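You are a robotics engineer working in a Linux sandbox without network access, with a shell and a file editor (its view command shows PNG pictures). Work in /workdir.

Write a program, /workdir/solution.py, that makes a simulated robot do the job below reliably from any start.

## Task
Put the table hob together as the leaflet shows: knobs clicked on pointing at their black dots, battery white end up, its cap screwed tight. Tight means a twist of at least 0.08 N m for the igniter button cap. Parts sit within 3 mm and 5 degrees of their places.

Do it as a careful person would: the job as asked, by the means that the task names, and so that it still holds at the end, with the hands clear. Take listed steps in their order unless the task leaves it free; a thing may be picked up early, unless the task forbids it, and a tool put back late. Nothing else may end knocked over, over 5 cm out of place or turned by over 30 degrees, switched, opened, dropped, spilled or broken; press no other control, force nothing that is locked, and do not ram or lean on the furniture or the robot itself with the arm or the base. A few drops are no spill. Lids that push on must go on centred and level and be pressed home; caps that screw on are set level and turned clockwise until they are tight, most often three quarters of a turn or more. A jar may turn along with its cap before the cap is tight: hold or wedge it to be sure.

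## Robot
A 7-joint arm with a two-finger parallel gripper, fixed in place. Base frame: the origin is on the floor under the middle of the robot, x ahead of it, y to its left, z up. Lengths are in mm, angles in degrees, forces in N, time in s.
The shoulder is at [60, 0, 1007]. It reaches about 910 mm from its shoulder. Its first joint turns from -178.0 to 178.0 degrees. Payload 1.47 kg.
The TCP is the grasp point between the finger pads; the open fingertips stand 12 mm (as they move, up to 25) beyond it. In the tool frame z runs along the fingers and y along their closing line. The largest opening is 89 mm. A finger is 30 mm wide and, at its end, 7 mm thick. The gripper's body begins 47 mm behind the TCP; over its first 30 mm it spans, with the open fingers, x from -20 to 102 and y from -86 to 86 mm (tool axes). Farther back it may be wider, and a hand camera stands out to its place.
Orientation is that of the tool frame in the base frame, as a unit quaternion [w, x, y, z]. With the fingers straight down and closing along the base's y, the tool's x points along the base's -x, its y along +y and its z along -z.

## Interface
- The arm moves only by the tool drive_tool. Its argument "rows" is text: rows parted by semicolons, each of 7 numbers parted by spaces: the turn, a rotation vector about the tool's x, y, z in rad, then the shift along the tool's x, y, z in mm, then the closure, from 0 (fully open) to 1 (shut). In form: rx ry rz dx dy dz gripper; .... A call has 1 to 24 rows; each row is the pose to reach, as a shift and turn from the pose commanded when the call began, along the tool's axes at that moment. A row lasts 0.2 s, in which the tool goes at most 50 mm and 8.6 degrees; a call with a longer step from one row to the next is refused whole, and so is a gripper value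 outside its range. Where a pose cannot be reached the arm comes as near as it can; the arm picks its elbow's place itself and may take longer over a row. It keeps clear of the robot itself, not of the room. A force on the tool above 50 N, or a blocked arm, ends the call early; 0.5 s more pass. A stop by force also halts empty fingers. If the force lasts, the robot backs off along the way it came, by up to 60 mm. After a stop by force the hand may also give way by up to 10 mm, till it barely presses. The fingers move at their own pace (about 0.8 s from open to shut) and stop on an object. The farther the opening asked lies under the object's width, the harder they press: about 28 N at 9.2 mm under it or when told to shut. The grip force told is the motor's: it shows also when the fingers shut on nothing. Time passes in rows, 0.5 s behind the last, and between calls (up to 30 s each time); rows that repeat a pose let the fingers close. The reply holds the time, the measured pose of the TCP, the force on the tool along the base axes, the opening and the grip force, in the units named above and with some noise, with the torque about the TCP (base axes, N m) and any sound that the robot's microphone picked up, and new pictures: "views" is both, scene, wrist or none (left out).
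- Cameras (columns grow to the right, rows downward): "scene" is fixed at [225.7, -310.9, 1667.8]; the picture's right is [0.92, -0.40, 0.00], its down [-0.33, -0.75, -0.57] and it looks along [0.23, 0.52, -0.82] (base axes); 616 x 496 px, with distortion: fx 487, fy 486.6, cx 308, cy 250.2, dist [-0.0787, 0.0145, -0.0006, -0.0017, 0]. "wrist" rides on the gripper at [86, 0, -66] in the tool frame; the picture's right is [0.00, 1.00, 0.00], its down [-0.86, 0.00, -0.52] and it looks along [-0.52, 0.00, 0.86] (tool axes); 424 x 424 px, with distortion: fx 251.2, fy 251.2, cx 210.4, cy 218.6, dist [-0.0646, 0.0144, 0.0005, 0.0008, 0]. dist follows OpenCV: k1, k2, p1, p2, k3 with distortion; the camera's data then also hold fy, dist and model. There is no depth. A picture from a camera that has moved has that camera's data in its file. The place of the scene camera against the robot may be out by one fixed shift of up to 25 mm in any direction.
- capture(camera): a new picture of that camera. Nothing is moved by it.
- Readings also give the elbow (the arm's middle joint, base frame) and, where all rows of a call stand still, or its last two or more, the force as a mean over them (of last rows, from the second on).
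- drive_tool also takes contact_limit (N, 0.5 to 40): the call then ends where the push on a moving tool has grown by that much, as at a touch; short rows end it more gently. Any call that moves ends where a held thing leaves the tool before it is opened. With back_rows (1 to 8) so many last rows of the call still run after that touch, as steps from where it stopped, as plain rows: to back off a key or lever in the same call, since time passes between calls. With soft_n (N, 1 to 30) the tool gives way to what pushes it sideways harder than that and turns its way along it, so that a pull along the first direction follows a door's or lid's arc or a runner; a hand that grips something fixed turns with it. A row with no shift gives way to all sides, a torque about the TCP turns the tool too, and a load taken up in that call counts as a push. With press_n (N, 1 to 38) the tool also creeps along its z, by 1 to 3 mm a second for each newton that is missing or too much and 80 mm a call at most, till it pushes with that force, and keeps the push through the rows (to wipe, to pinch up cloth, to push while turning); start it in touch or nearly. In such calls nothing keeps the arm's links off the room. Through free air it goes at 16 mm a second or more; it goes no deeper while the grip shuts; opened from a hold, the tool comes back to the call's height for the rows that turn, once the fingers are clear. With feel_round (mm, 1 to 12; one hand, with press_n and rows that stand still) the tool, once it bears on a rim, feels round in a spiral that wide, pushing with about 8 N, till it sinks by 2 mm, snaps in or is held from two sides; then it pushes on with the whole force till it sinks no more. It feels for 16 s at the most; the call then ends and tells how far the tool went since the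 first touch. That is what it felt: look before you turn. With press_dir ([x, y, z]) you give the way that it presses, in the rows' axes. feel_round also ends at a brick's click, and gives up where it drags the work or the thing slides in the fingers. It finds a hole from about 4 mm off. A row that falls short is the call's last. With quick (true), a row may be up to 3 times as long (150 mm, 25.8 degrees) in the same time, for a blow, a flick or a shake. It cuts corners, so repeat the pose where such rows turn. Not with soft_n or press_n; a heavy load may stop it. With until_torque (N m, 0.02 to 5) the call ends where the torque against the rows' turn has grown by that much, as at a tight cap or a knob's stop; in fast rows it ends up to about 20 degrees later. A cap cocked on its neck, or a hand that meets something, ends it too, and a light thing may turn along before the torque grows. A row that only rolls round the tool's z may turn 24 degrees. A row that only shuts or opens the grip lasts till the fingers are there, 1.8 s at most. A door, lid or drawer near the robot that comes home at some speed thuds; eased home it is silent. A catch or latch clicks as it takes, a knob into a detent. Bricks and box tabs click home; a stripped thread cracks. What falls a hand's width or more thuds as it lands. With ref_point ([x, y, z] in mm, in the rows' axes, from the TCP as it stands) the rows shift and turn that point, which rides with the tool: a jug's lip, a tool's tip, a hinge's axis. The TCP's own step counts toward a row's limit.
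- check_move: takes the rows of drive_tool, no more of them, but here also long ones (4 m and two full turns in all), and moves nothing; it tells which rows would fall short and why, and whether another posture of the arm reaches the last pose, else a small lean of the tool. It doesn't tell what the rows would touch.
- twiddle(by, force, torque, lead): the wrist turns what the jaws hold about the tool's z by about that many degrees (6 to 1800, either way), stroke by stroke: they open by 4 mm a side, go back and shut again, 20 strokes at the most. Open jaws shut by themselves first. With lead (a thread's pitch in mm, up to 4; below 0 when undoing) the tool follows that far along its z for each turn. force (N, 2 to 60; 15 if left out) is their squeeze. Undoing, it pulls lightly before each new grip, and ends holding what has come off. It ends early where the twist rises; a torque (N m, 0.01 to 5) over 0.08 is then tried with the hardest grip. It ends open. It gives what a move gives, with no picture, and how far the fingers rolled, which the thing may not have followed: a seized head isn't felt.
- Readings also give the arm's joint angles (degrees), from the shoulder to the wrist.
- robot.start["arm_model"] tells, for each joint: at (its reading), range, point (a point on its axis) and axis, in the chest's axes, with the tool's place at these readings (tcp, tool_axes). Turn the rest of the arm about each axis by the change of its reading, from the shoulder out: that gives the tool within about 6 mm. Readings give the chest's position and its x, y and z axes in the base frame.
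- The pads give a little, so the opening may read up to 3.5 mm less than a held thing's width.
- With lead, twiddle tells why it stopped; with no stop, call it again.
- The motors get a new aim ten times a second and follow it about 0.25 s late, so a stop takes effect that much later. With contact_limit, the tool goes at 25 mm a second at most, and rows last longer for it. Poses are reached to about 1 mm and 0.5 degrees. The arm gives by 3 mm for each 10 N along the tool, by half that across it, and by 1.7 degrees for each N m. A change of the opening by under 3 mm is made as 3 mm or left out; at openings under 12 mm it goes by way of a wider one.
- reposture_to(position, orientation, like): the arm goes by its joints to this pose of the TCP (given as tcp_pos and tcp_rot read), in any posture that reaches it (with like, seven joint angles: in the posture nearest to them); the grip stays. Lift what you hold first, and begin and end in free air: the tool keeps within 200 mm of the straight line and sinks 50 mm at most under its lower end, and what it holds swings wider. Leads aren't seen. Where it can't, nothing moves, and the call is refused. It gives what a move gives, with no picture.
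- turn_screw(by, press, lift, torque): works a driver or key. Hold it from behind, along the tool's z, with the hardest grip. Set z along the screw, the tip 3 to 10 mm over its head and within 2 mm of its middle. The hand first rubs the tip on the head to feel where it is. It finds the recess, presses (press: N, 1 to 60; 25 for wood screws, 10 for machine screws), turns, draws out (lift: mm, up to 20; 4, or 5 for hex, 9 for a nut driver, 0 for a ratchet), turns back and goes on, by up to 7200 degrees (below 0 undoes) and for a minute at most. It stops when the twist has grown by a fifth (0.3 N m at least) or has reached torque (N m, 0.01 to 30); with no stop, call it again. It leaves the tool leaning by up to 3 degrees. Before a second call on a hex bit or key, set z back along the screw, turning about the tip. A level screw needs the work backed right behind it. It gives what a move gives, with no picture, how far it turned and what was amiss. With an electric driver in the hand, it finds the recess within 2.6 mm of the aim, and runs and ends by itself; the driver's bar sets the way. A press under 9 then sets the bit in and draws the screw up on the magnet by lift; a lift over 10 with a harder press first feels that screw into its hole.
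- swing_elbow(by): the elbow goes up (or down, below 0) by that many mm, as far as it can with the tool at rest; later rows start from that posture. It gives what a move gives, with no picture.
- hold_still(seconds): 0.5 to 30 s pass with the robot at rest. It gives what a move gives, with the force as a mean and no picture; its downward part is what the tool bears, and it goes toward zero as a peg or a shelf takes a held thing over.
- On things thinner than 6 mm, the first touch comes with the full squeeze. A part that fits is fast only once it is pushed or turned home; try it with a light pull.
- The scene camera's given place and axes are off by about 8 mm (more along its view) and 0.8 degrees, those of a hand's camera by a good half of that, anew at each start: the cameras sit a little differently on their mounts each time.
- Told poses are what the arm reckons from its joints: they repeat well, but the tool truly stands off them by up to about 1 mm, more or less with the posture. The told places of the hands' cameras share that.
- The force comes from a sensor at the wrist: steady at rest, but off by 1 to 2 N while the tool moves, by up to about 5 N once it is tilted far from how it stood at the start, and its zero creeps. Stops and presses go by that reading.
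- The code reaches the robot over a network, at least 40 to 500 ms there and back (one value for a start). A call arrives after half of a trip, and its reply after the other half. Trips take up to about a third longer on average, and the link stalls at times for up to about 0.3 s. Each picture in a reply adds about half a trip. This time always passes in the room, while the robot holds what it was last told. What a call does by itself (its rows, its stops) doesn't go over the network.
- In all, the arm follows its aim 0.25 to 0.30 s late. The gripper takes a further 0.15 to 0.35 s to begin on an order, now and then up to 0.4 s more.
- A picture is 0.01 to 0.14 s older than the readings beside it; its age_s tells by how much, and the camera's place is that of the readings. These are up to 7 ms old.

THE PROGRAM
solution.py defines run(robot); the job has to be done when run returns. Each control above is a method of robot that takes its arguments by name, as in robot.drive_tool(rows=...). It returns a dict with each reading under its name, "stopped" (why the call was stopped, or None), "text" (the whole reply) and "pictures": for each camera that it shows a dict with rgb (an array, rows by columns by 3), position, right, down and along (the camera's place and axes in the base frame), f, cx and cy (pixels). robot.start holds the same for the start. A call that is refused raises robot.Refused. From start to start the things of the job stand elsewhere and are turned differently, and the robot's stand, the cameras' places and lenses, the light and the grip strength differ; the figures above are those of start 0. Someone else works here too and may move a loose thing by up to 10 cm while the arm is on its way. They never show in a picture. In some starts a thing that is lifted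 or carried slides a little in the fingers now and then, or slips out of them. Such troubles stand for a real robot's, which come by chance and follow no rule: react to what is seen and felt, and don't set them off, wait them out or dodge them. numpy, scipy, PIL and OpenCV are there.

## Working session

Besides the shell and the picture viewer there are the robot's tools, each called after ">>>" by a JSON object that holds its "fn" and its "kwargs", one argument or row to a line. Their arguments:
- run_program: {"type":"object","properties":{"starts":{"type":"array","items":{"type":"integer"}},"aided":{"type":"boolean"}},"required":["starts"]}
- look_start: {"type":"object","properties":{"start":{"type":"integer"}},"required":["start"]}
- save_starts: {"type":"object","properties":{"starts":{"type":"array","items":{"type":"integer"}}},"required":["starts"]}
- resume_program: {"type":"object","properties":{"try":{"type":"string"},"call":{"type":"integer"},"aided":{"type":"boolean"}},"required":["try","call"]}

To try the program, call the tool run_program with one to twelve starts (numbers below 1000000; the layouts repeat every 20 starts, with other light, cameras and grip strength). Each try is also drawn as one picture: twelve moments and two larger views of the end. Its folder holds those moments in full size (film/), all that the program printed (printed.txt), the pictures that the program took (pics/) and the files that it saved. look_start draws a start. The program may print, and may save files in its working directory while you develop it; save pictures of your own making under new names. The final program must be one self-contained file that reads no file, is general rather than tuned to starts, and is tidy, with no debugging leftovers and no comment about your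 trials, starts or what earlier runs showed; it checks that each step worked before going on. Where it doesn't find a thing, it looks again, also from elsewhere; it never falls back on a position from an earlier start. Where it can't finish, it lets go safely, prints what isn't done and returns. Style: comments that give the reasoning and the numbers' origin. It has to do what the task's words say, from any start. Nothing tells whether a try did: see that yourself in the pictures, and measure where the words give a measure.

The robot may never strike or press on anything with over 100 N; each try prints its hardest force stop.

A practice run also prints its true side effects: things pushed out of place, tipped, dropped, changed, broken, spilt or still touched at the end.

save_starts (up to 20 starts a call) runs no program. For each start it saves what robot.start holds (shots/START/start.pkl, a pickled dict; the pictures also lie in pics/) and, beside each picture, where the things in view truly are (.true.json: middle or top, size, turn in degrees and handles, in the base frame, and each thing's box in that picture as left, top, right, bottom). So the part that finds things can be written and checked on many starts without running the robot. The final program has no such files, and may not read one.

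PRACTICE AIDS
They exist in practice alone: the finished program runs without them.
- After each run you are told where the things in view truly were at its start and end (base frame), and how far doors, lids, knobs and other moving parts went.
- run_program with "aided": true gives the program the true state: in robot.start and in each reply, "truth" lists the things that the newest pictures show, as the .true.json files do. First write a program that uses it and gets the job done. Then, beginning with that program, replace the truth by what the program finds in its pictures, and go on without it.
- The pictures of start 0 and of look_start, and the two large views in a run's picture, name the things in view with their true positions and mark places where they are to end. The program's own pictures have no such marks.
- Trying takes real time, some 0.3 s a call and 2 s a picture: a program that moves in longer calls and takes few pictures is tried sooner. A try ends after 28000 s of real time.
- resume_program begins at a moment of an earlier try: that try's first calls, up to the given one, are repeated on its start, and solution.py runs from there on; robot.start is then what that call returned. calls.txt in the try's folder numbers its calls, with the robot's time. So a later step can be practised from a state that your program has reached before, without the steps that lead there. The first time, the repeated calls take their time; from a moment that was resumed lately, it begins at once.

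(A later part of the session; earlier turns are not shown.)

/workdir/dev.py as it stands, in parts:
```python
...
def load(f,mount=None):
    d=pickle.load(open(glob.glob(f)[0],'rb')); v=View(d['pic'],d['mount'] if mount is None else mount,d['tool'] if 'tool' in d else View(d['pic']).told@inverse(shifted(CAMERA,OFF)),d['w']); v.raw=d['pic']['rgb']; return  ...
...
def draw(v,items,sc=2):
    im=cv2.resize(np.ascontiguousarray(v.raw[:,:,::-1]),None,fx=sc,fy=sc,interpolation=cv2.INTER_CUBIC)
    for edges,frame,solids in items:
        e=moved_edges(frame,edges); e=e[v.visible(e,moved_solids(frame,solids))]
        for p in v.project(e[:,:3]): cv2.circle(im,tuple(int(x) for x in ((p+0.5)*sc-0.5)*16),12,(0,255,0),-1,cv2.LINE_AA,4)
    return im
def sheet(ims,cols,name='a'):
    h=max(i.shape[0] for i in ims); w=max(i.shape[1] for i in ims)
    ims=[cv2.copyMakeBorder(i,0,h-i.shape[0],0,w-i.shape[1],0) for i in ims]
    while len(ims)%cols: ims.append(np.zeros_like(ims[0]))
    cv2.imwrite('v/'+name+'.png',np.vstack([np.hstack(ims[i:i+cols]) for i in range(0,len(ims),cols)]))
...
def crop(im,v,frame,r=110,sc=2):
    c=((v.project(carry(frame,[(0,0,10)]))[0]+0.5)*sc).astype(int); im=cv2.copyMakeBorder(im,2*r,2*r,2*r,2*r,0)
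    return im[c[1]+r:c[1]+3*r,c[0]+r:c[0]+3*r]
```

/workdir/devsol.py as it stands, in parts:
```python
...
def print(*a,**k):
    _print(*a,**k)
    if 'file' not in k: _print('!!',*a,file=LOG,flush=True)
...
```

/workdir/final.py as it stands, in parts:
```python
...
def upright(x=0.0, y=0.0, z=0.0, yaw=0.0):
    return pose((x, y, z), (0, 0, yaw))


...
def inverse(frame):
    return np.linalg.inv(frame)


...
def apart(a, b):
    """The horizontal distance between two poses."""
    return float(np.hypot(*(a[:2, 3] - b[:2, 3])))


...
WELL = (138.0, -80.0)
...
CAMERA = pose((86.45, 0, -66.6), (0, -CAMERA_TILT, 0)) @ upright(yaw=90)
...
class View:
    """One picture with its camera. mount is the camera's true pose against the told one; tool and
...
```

>>> {"fn": "run_program", "kwargs": {
  "starts": [210,211,212,213,214,215,216,217,218,219]
}}

```text
start 210: the program ran to its end; ended at 602 s after 281 calls; force stops 0; side effects: none; picture: runs/038_start210/film.png
truly, at the start (base frame, mm): drip dish middle [364.0, 335.0, 747.0], turned 70.0 degrees; large burner head middle [375.0, 134.0, 753.0], turned -111.0 degrees; large burner cap middle [339.0, 23.0, 747.0], turned 172.0 degrees; pan support middle [581.0, 274.0, 767.0], turned 6.0 degrees; drip dish middle [407.0, -264.0, 747.0], turned 177.0 degrees; small burner head middle [367.0, -138.0, 753.0], turned -175.0 degrees; small burner cap middle [375.0, -50.0, 747.0], turned 180.0 degrees; pan support middle [690.0, -283.0, 767.0], turned -100.0 degrees; battery middle [271.0, -26.0, 765.0], turned 44.0 degrees; hob knob middle [307.0, 201.0, 752.0], turned -54.0 degrees; hob knob middle [279.0, -195.0, 752.0], turned -11.0 degrees; igniter button cap middle [284.0,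 -98.0, 756.0], turned -33.0 degrees
truly, at the end (base frame, mm): drip dish middle [581.0, 89.0, 809.0], turned 26.0 degrees; large burner head middle [580.0, 89.0, 820.0], turned -90.0 degrees; large burner cap middle [580.0, 89.0, 833.0], turned -174.0 degrees; pan support middle [581.0, 88.0, 829.0], turned 0.0 degrees; drip dish middle [580.0, -91.0, 809.0], turned -152.0 degrees; small burner head middle [580.0, -91.0, 820.0], turned -90.0 degrees; small burner cap middle [581.0, -91.0, 833.0], turned 180.0 degrees; pan support middle [581.0, -90.0, 829.0], turned -90.0 degrees; hob knob middle [475.0, 38.0, 816.0], turned -90.0 degrees; hob knob middle [475.0, -38.0, 816.0], turned -90.0 degrees; igniter button cap middle [475.0, -138.0, 821.0], turned -18.0 degrees; table hob middle [555.0, 0.0, 784.0], turned -90.0 degrees; leaflet middle [785.0, 29.0, 873.0], turned -90.0 degrees
The hob is together.

start 211: the program ran to its end; ended at 514 s after 283 calls; force stops 0; side effects: none; picture: runs/038_start211/film.png
truly, at the start (base frame, mm): drip dish middle [356.0, 414.0, 747.0], turned 97.0 degrees; large burner head middle [355.0, 212.0, 753.0], turned -2.0 degrees; large burner cap middle [371.0, 123.0, 747.0], turned -177.0 degrees; pan support middle [601.0, 417.0, 767.0], turned -123.0 degrees; drip dish middle [402.0, -170.0, 747.0], turned 180.0 degrees; small burner head middle [377.0, -46.0, 753.0], turned -69.0 degrees; small burner cap middle [337.0, 37.0, 747.0], turned -168.0 degrees; pan support middle [579.0, -202.0, 767.0], turned -104.0 degrees; battery middle [313.0, 132.0, 765.0], turned 118.0 degrees; hob knob middle [302.0, 297.0, 752.0], turned -60.0 degrees; hob knob middle [293.0, -184.0, 752.0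], turned 93.0 degrees; igniter button cap middle [299.0, -82.0, 756.0], turned -32.0 degrees
truly, at the end (base frame, mm): drip dish middle [579.0, 189.0, 809.0], turned 69.0 degrees; large burner head middle [580.0, 190.0, 820.0], turned -90.0 degrees; large burner cap middle [580.0, 190.0, 833.0], turned 168.0 degrees; pan support middle [579.0, 189.0, 829.0], turned -90.0 degrees; drip dish middle [580.0, 10.0, 809.0], turned -149.0 degrees; small burner head middle [580.0, 10.0, 820.0], turned -90.0 degrees; small burner cap middle [579.0, 10.0, 833.0], turned 177.0 degrees; pan support middle [579.0, 10.0, 829.0], turned 0.0 degrees; hob knob middle [475.0, 138.0, 816.0], turned -90.0 degrees; hob knob middle [475.0, 62.0, 816.0], turned -90.0 degrees; igniter button cap middle [475.0, -38.0, 821.0], turned -17.0 degrees; table hob middle [555.0, 100.0, 784.0], turned -90.0 degrees
The hob is together.

start 212: the program ran to its end; ended at 606 s after 284 calls; force stops 0; side effects: none; picture: runs/038_start212/film.png
truly, at the start (base frame, mm): drip dish middle [515.0, 330.0, 747.0], turned -170.0 degrees; large burner head middle [440.0, 190.0, 753.0], turned -10.0 degrees; large burner cap middle [436.0, 81.0, 747.0], turned 180.0 degrees; pan support middle [691.0, 331.0, 767.0], turned -93.0 degrees; drip dish middle [557.0, -255.0, 747.0], turned -174.0 degrees; small burner head middle [437.0, -94.0, 753.0], turned -87.0 degrees; small burner cap middle [488.0, -3.0, 747.0], turned -116.0 degrees; pan support middle [756.0, -249.0, 767.0], turned -103.0 degrees; battery middle [391.0, 1.0, 765.0], turned 140.0 degrees; hob knob middle [391.0, 307.0, 752.0], turned -85.0 degrees; hob knob middle [388.0, -194.0, 752.0],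 turned 136.0 degrees; igniter button cap middle [373.0, -65.0, 756.0], turned -80.0 degrees; tap knob middle [435.0, -360.0, 755.0], turned 180.0 degrees; red index cap middle [520.0, -380.0, 748.0], turned 180.0 degrees; table hob middle [655.0, 50.0, 784.0], turned -90.0 degrees; tap knob middle [620.0, -375.0, 755.0], turned 180.0 degrees
truly, at the end (base frame, mm): drip dish middle [679.0, 139.0, 809.0], turned -153.0 degrees; large burner head middle [681.0, 140.0, 820.0], turned -90.0 degrees; large burner cap middle [680.0, 140.0, 833.0], turned 180.0 degrees; pan support middle [680.0, 140.0, 829.0], turned -90.0 degrees; drip dish middle [681.0, -41.0, 809.0], turned -143.0 degrees; small burner head middle [680.0, -41.0, 820.0], turned -90.0 degrees; small burner cap middle [680.0, -42.0, 833.0], turned -101.0 degrees; pan support middle [680.0, -41.0, 829.0], turned -90.0 degrees; hob knob middle [575.0, 88.0, 816.0], turned -90.0 degrees; hob knob middle [575.0, 12.0, 816.0], turned -90.0 degrees; igniter button cap middle [575.0, -88.0, 821.0], turned -80.0 degrees; table hob middle [655.0, 50.0, 784.0], turned -90.0 degrees; leaflet middle [912.0, 96.0, 873.0], turned -93.0 degrees
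truly, parts that move: light switch rocker turns from -7 (shut) to 7 (open) degrees: -7 at the start, -7 to -7 on the way, -7 at the end
The hob is together.

start 213: the program ran to its end; ended at 659 s after 306 calls; force stops 0; side effects: none; picture: runs/038_start213/film.png
truly, at the start (base frame, mm): drip dish middle [337.0, 347.0, 747.0], turned -68.0 degrees; large burner head middle [368.0, 198.0, 753.0], turned -118.0 degrees; large burner cap middle [369.0, 92.0, 747.0], turned 175.0 degrees; pan support middle [629.0, 347.0, 767.0], turned -160.0 degrees; drip dish middle [420.0, -228.0, 747.0], turned 176.0 degrees; small burner head middle [379.0, -95.0, 753.0], turned -8.0 degrees; small burner cap middle [364.0, 15.0, 747.0], turned -169.0 degrees; pan support middle [596.0, -235.0, 767.0], turned -22.0 degrees; battery middle [266.0, 163.0, 765.0], turned -12.0 degrees; hob knob middle [280.0, 220.0, 752.0], turned 17.0 degrees; hob knob middle [306.0, -184.0, 752.0], turned -148.0 degrees; igniter button cap middle [297.0, 34.0, 756.0], turned -159.0 degrees; table hob middle [555.0, 50.0, 784.0], turned -90.0 degrees; leaflet middle [834.0, 50.0, 873.0], turned -90.0 degrees; tap knob middle [520.0, -375.0, 755.0], turned 180.0 degrees; tap knob middle [335.0, -360.0, 755.0], turned 180.0 degrees
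truly, at the end (base frame, mm): drip dish middle [580.0, 139.0, 809.0], turned -97.0 degrees; large burner head middle [580.0, 140.0, 820.0], turned -90.0 degrees; large burner cap middle [581.0, 140.0, 833.0], turned 174.0 degrees; pan support middle [581.0, 140.0, 829.0], turned 180.0 degrees; drip dish middle [581.0, -40.0, 809.0], turned -128.0 degrees; small burner head middle [580.0, -40.0, 820.0], turned -90.0 degrees; small burner cap middle [580.0, -40.0, 833.0], turned 176.0 degrees; pan support middle [581.0, -40.0, 829.0], turned 0.0 degrees; hob knob middle [475.0, 88.0, 816.0], turned -90.0 degrees; hob knob middle [475.0, 12.0, 816.0], turned -90.0 degrees; igniter button cap middle [474.0, -88.0, 821.0], turned 171.0 degrees; table hob middle [555.0, 50.0, 784.0], turned -90.0 degrees
right drip dish: it is not where it was seen
The hob is together.

start 214: the program ran to its end; ended at 515 s after 278 calls; force stops 0; side effects: none; picture: runs/038_start214/film.png
truly, at the start (base frame, mm): drip dish middle [375.0, 397.0, 747.0], turned -71.0 degrees; large burner head middle [373.0, 245.0, 753.0], turned -127.0 degrees; large burner cap middle [334.0, 129.0, 747.0], turned 176.0 degrees; pan support middle [552.0, 381.0, 767.0], turned -1.0 degrees; drip dish middle [408.0, -178.0, 747.0], turned 178.0 degrees; small burner head middle [385.0, -53.0, 753.0], turned -68.0 degrees; small burner cap middle [382.0, 42.0, 747.0], turned 167.0 degrees; pan support middle [578.0, -180.0, 767.0], turned 84.0 degrees; battery middle [327.0, 53.0, 765.0], turned -119.0 degrees; hob knob middle [267.0, 270.0, 752.0], turned -145.0 degrees; hob knob middle [287.0, -154.0, 752.0], turned -65.0 degrees; igniter button cap middle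 [280.0, -22.0, 756.0], turned 140.0 degrees; table hob middle [555.0, 100.0, 784.0], turned -90.0 degrees; leaflet middle [813.0, 50.0, 873.0], turned -92.0 degrees; tap knob middle [520.0, -325.0, 755.0], turned 180.0 degrees; red index cap middle [420.0, -330.0, 748.0], turned 180.0 degrees
truly, at the end (base frame, mm): drip dish middle [581.0, 190.0, 809.0], turned -100.0 degrees; large burner head middle [581.0, 190.0, 820.0], turned -90.0 degrees; large burner cap middle [581.0, 190.0, 833.0], turned 161.0 degrees; pan support middle [581.0, 190.0, 829.0], turned 0.0 degrees; drip dish middle [580.0, 9.0, 809.0], turned -153.0 degrees; pan support middle [579.0, 10.0, 829.0], turned -180.0 degrees; hob knob middle [475.0, 138.0, 816.0], turned -90.0 degrees; hob knob middle [475.0, 62.0, 816.0], turned -90.0 degrees; igniter button cap middle [474.0, -38.0, 821.0], turned 139.0 degrees; table hob middle [555.0, 100.0, 784.0], turned -90.0 degrees; leaflet middle [813.0, 50.0, 873.0], turned -92.0 degrees
truly, parts that move: light switch rocker turns from -7 (shut) to 7 (open) degrees: -7 at the start, -7 to -7 on the way, -7 at the end
The hob is together.

start 215: the program ran to its end; ended at 659 s after 313 calls; force stops 0; side effects: none; picture: runs/038_start215/film.png
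truly, at the start (base frame, mm): drip dish middle [409.0, 473.0, 747.0], turned 178.0 degrees; large burner head middle [373.0, 338.0, 753.0], turned -115.0 degrees; large burner cap middle [380.0, 234.0, 747.0], turned -160.0 degrees; pan support middle [591.0, 491.0, 767.0], turned 41.0 degrees; drip dish middle [463.0, -92.0, 747.0], turned 147.0 degrees; small burner head middle [287.0, 110.0, 753.0], turned 180.0 degrees; small burner cap middle [364.0, 103.0, 747.0], turned -162.0 degrees; pan support middle [685.0, -101.0, 767.0], turned -85.0 degrees; battery middle [324.0, 175.0, 765.0], turned 93.0 degrees; hob knob middle [307.0, 360.0, 752.0], turned -92.0 degrees; hob knob middle [333.0, 21.0, 752.0], turned -98.0 degrees; igniter button cap middle [337.0, -90.0, 756.0], turned -162.0 degrees; table hob middle [555.0, 200.0, 784.0], turned -90.0 degrees
truly, at the end (base frame, mm): drip dish middle [581.0, 290.0, 809.0], turned 147.0 degrees; large burner head middle [581.0, 290.0, 820.0], turned -90.0 degrees; large burner cap middle [580.0, 290.0, 833.0], turned -160.0 degrees; pan support middle [580.0, 289.0, 829.0], turned 0.0 degrees; drip dish middle [581.0, 110.0, 809.0], turned 147.0 degrees; small burner head middle [580.0, 110.0, 820.0], turned -90.0 degrees; small burner cap middle [580.0, 110.0, 833.0], turned -161.0 degrees; pan support middle [581.0, 111.0, 829.0], turned 0.0 degrees; hob knob middle [475.0, 238.0, 816.0], turned -90.0 degrees; hob knob middle [475.0, 162.0, 816.0], turned -90.0 degrees; igniter button cap middle [475.0, 62.0, 821.0], turned -132.0 degrees; table hob middle [555.0, 200.0, 784.0], turned -90.0 degrees
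truly, parts that move: light switch rocker turns from -7 (shut) to 7 (open) degrees: -7 at the start, -7 to -7 on the way, -7 at the end
large burner head: it slipped out
The hob is together.

start 216: the program ran to its end; ended at 718 s after 315 calls; force stops 0; side effects: none; picture: runs/038_start216/film.png
truly, at the start (base frame, mm): drip dish middle [678.0, -59.0, 747.0], turned 134.0 degrees; large burner head middle [536.0, -136.0, 753.0], turned -152.0 degrees; large burner cap middle [450.0, -184.0, 747.0], turned 134.0 degrees; pan support middle [862.0, -221.0, 767.0], turned -167.0 degrees; drip dish middle [255.0, -439.0, 747.0], turned 126.0 degrees; small burner head middle [328.0, -323.0, 753.0], turned -97.0 degrees; small burner cap middle [393.0, -249.0, 747.0], turned 147.0 degrees; pan support middle [376.0, -564.0, 767.0], turned -136.0 degrees; battery middle [433.0, -117.0, 765.0], turned -121.0 degrees; hob knob middle [505.0, -71.0, 752.0], turned -100.0 degrees; hob knob middle [206.0, -321.0, 752.0], turned 146.0 degrees; igniter button cap middle [310.0, -209.0, 756.0], turned 55.0 degrees
truly, at the end (base frame, mm): drip dish middle [650.0, -312.0, 809.0], turned 74.0 degrees; large burner head middle [651.0, -312.0, 820.0], turned -135.0 degrees; large burner cap middle [650.0, -311.0, 833.0], turned 134.0 degrees; pan support middle [650.0, -312.0, 829.0], turned -135.0 degrees; drip dish middle [523.0, -439.0, 809.0], turned 172.0 degrees; small burner head middle [523.0, -439.0, 820.0], turned -135.0 degrees; small burner cap middle [523.0, -439.0, 833.0], turned -19.0 degrees; pan support middle [523.0, -438.0, 829.0], turned -45.0 degrees; hob knob middle [540.0, -274.0, 816.0], turned -135.0 degrees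; hob knob middle [486.0, -327.0, 816.0], turned -134.0 degrees; igniter button cap middle [415.0, -398.0, 821.0], turned 55.0 degrees; table hob middle [569.0, -357.0, 784.0], turned -135.0 degrees; leaflet middle [696.0, -584.0, 873.0], turned -141.0 degrees
small burner cap: the fingers closed to 0 mm, not on the part
The hob is together.

start 217: the program ran to its end; ended at 646 s after 315 calls; force stops 0; side effects: none; picture: runs/038_start217/film.png
truly, at the start (base frame, mm): drip dish middle [409.0, 343.0, 747.0], turned -172.0 degrees; large burner head middle [332.0, 179.0, 753.0], turned -115.0 degrees; large burner cap middle [389.0, 83.0, 747.0], turned -177.0 degrees; pan support middle [609.0, 344.0, 767.0], turned 105.0 degrees; drip dish middle [405.0, -247.0, 747.0], turned -10.0 degrees; small burner head middle [352.0, -105.0, 753.0], turned -41.0 degrees; small burner cap middle [373.0, 11.0, 747.0], turned -180.0 degrees; pan support middle [710.0, -265.0, 767.0], turned 76.0 degrees; battery middle [283.0, 77.0, 765.0], turned -83.0 degrees; hob knob middle [290.0, 319.0, 752.0], turned 37.0 degrees; hob knob middle [289.0, -249.0, 752.0], turned -100.0 degrees; igniter button cap middle [301.0, 5.0, 756.0], turned -129.0 degrees
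truly, at the end (base frame, mm): drip dish middle [580.0, 139.0, 809.0], turned 159.0 degrees; large burner head middle [580.0, 139.0, 820.0], turned -90.0 degrees; large burner cap middle [580.0, 139.0, 833.0], turned 33.0 degrees; pan support middle [580.0, 140.0, 829.0], turned 90.0 degrees; drip dish middle [580.0, -41.0, 809.0], turned 37.0 degrees; small burner head middle [580.0, -40.0, 820.0], turned -90.0 degrees; small burner cap middle [579.0, -40.0, 833.0], turned 150.0 degrees; pan support middle [580.0, -40.0, 829.0], turned 90.0 degrees; hob knob middle [475.0, 88.0, 816.0], turned -90.0 degrees; hob knob middle [475.0, 12.0, 816.0], turned -90.0 degrees; igniter button cap middle [474.0, -88.0, 821.0], turned -129.0 degrees; table hob middle [555.0, 50.0, 784.0], turned -90.0 degrees
igniter button cap: the fingers closed to 0 mm, not on the part
The hob is together.

start 218: the program ran to its end; ended at 540 s after 279 calls; force stops 0; side effects: none; picture: runs/038_start218/film.png
truly, at the start (base frame, mm): drip dish middle [443.0, 434.0, 747.0], turned 82.0 degrees; large burner head middle [473.0, 288.0, 753.0], turned -115.0 degrees; large burner cap middle [485.0, 185.0, 747.0], turned -177.0 degrees; pan support middle [656.0, 424.0, 767.0], turned -94.0 degrees; drip dish middle [568.0, -138.0, 747.0], turned -170.0 degrees; small burner head middle [489.0, -3.0, 753.0], turned -75.0 degrees; small burner cap middle [492.0, 107.0, 747.0], turned -167.0 degrees; pan support middle [767.0, -157.0, 767.0], turned -65.0 degrees; battery middle [418.0, 106.0, 765.0], turned -170.0 degrees; hob knob middle [382.0, 261.0, 752.0], turned 46.0 degrees; hob knob middle [405.0, -107.0, 752.0], turned 23.0 degrees; igniter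 button cap middle [408.0, 4.0, 756.0], turned -57.0 degrees; table hob middle [655.0, 150.0, 784.0], turned -90.0 degrees
truly, at the end (base frame, mm): drip dish middle [680.0, 239.0, 809.0], turned 52.0 degrees; large burner head middle [680.0, 240.0, 820.0], turned -89.0 degrees; large burner cap middle [680.0, 240.0, 833.0], turned 33.0 degrees; pan support middle [680.0, 240.0, 829.0], turned -90.0 degrees; drip dish middle [680.0, 59.0, 809.0], turned -139.0 degrees; small burner head middle [680.0, 60.0, 820.0], turned -90.0 degrees; small burner cap middle [680.0, 60.0, 833.0], turned 28.0 degrees; pan support middle [680.0, 59.0, 829.0], turned 0.0 degrees; hob knob middle [575.0, 188.0, 816.0], turned -90.0 degrees; hob knob middle [575.0, 112.0, 816.0], turned -90.0 degrees; igniter button cap middle [575.0, 12.0, 821.0], turned -57.0 degrees; table hob middle [655.0, 150.0, 784.0], turned -90.0 degrees; leaflet middle [900.0, 223.0, 873.0], turned -86.0 degrees
The hob is together.

start 219: the program ran to its end; ended at 560 s after 315 calls; force stops 0; side effects: none; picture: runs/038_start219/film.png
truly, at the start (base frame, mm): drip dish middle [522.0, 405.0, 747.0], turned 73.0 degrees; large burner head middle [521.0, 234.0, 753.0], turned -124.0 degrees; large burner cap middle [520.0, 133.0, 747.0], turned 175.0 degrees; pan support middle [748.0, 393.0, 767.0], turned 89.0 degrees; drip dish middle [553.0, -175.0, 747.0], turned 176.0 degrees; small burner head middle [534.0, -40.0, 753.0], turned -60.0 degrees; small burner cap middle [516.0, 48.0, 747.0], turned -178.0 degrees; pan support middle [762.0, -210.0, 767.0], turned 6.0 degrees; battery middle [452.0, 119.0, 765.0], turned 171.0 degrees; hob knob middle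 [429.0, 194.0, 752.0], turned -72.0 degrees; hob knob middle [449.0, -62.0, 752.0], turned 97.0 degrees; igniter button cap middle [455.0, 1.0, 756.0], turned -160.0 degrees; light switch rocker middle [150.0, 485.0, 1143.0], turned to -7.0 degrees (shut -7.0, open 7.0)
truly, at the end (base frame, mm): drip dish middle [731.0, 189.0, 809.0], turned 29.0 degrees; large burner head middle [731.0, 190.0, 820.0], turned -90.0 degrees; large burner cap middle [731.0, 191.0, 833.0], turned 175.0 degrees; pan support middle [732.0, 190.0, 829.0], turned 90.0 degrees; drip dish middle [731.0, 9.0, 809.0], turned -168.0 degrees; small burner head middle [730.0, 10.0, 820.0], turned -90.0 degrees; small burner cap middle [730.0, 10.0, 833.0], turned -163.0 degrees; pan support middle [731.0, 11.0, 829.0], turned 90.0 degrees; hob knob middle [625.0, 138.0, 816.0], turned -91.0 degrees; hob knob middle [625.0, 62.0, 816.0], turned -90.0 degrees; igniter button cap middle [625.0, -38.0, 821.0], turned -160.0 degrees; table hob middle [705.0, 100.0, 784.0], turned -90.0 degrees; leaflet middle [959.0, 68.0, 873.0], turned -92.0 degrees
truly, parts that move: light switch rocker turns from -7 (shut) to 7 (open) degrees: -7 at the start, -7 to -7 on the way, -7 at the end
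left knob: the fingers closed to 0 mm, not on the part
The hob is together.
```

```bash
cd /workdir && cat > t57.py <<'E'
from dev import *
def view(f):
    d=json.load(open(f)); d=d.get('camera',d); d['rgb']=cv2.imread(f[:-5]+'.png')[:,:,::-1].copy(); v=View(d); v.raw=d['rgb']; return v
HOB={0:(605,200),1:(555,50),2:(655,100),3:(555,150),4:(555,0),5:(555,150),6:(555,150),7:(555,150),8:(605,150),9:(655,150),10:(555,0),11:(555,100),12:(655,50),13:(555,50),14:(555,100),15:(555,200),16:(569,-357),17:(555,50),18:(655,150),19:(705,100)}
ims=[]
for s in range(200,220):
    r=glob.glob(f'runs/*_start{s}')[0]; hob=upright(*HOB[s%20],740,-135 if s%20==16 else -90); well=hob@upright(*WELL,75)
    fs=sorted(glob.glob(r+'/pics/*_wrist.json'),key=lambda f:int(f.split('/')[-1].split('_')[0])); pick=None
    for f in fs:
        v=view(f); tool=v.told@inverse(CAMERA)
        if apart(tool,well)<12 and 150<tool[2,3]-740<200:
            pick=v; break
    if pick is None: print(s,'none',len(fs)); continue
    im=crop(draw(pick,[],3),pick,well,100,3).copy(); cv2.putText(im,str(s),(4,18),0,0.6,(0,255,255),2); ims.append(im)
sheet(ims,5,'a')
r='runs/038_start214'; fs=sorted(glob.glob(r+'/pics/*_wrist.png'),key=lambda f:int(f.split('/')[-1].split('_')[0]))
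sheet([cv2.imread(fs[-1]),cv2.resize(cv2.imread(r+'/film.png')[600:1000],None,fx=0.9,fy=0.9)],2,'b')
E
python t57.py; cmp final.py solution.py && cmp solution.py runs/038_start214/solution.py && echo same
```

```text
same
```

View /workdir/v/a.png

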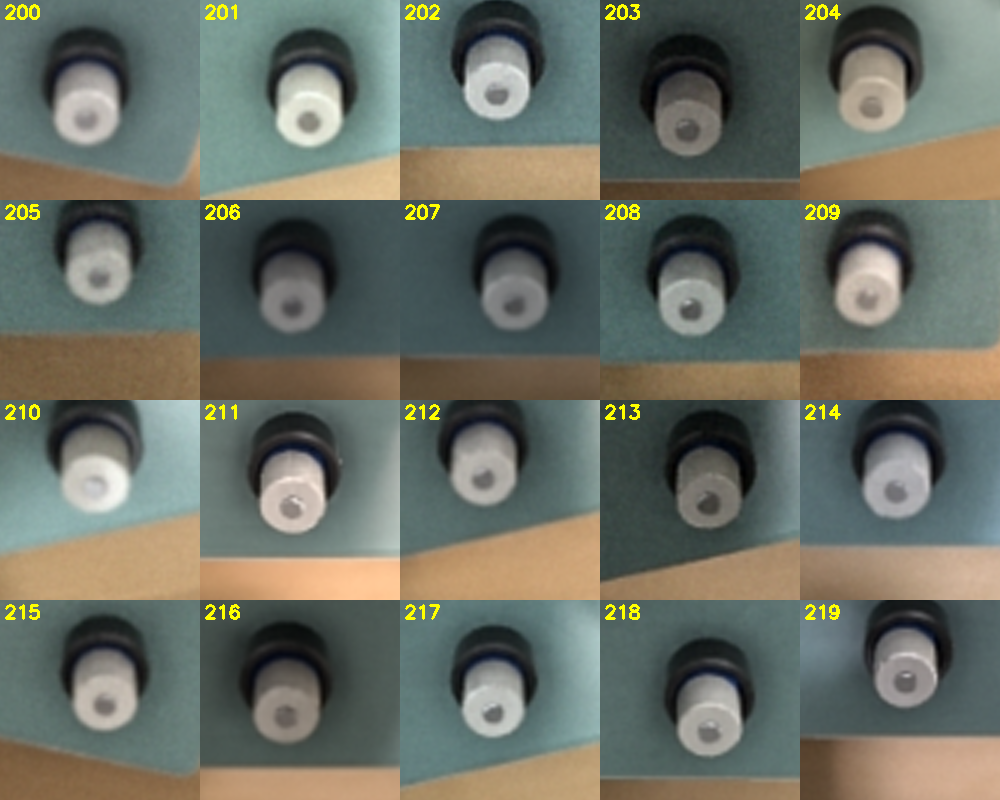

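View /workdir/v/b.png

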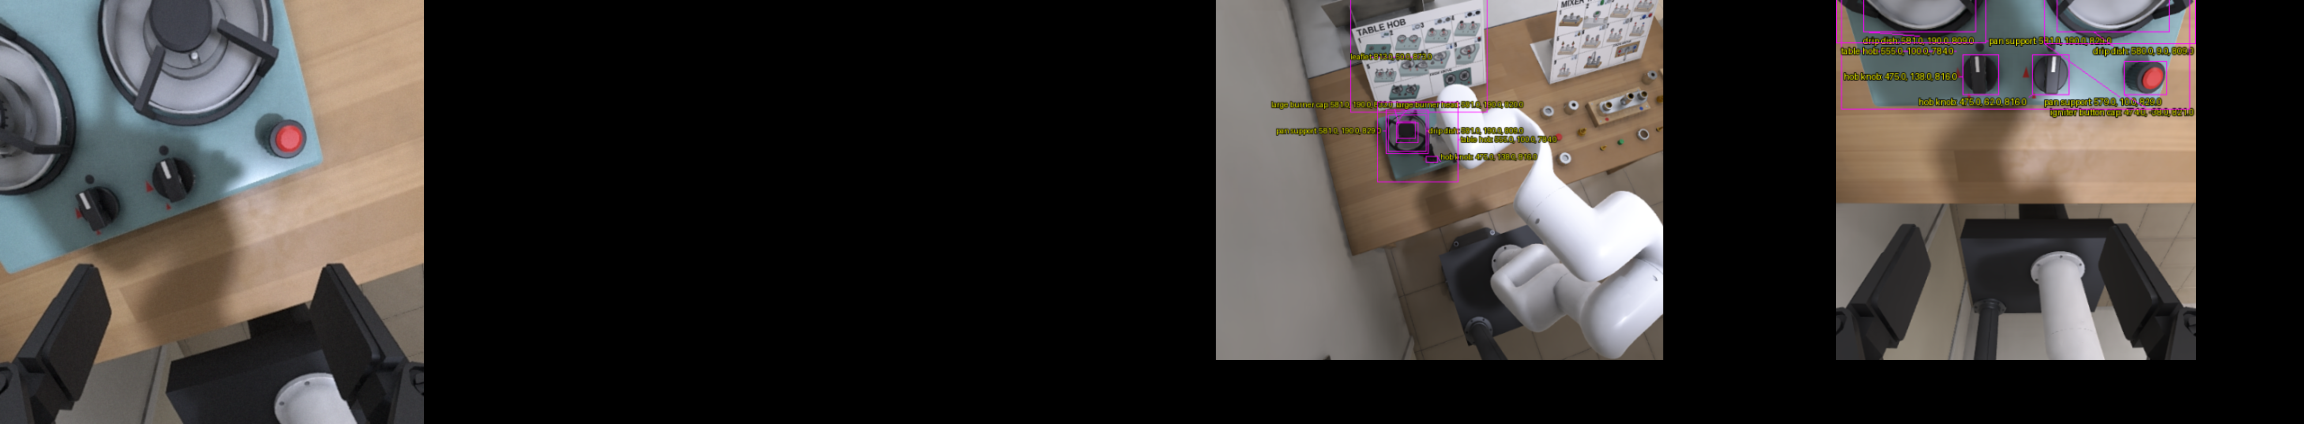

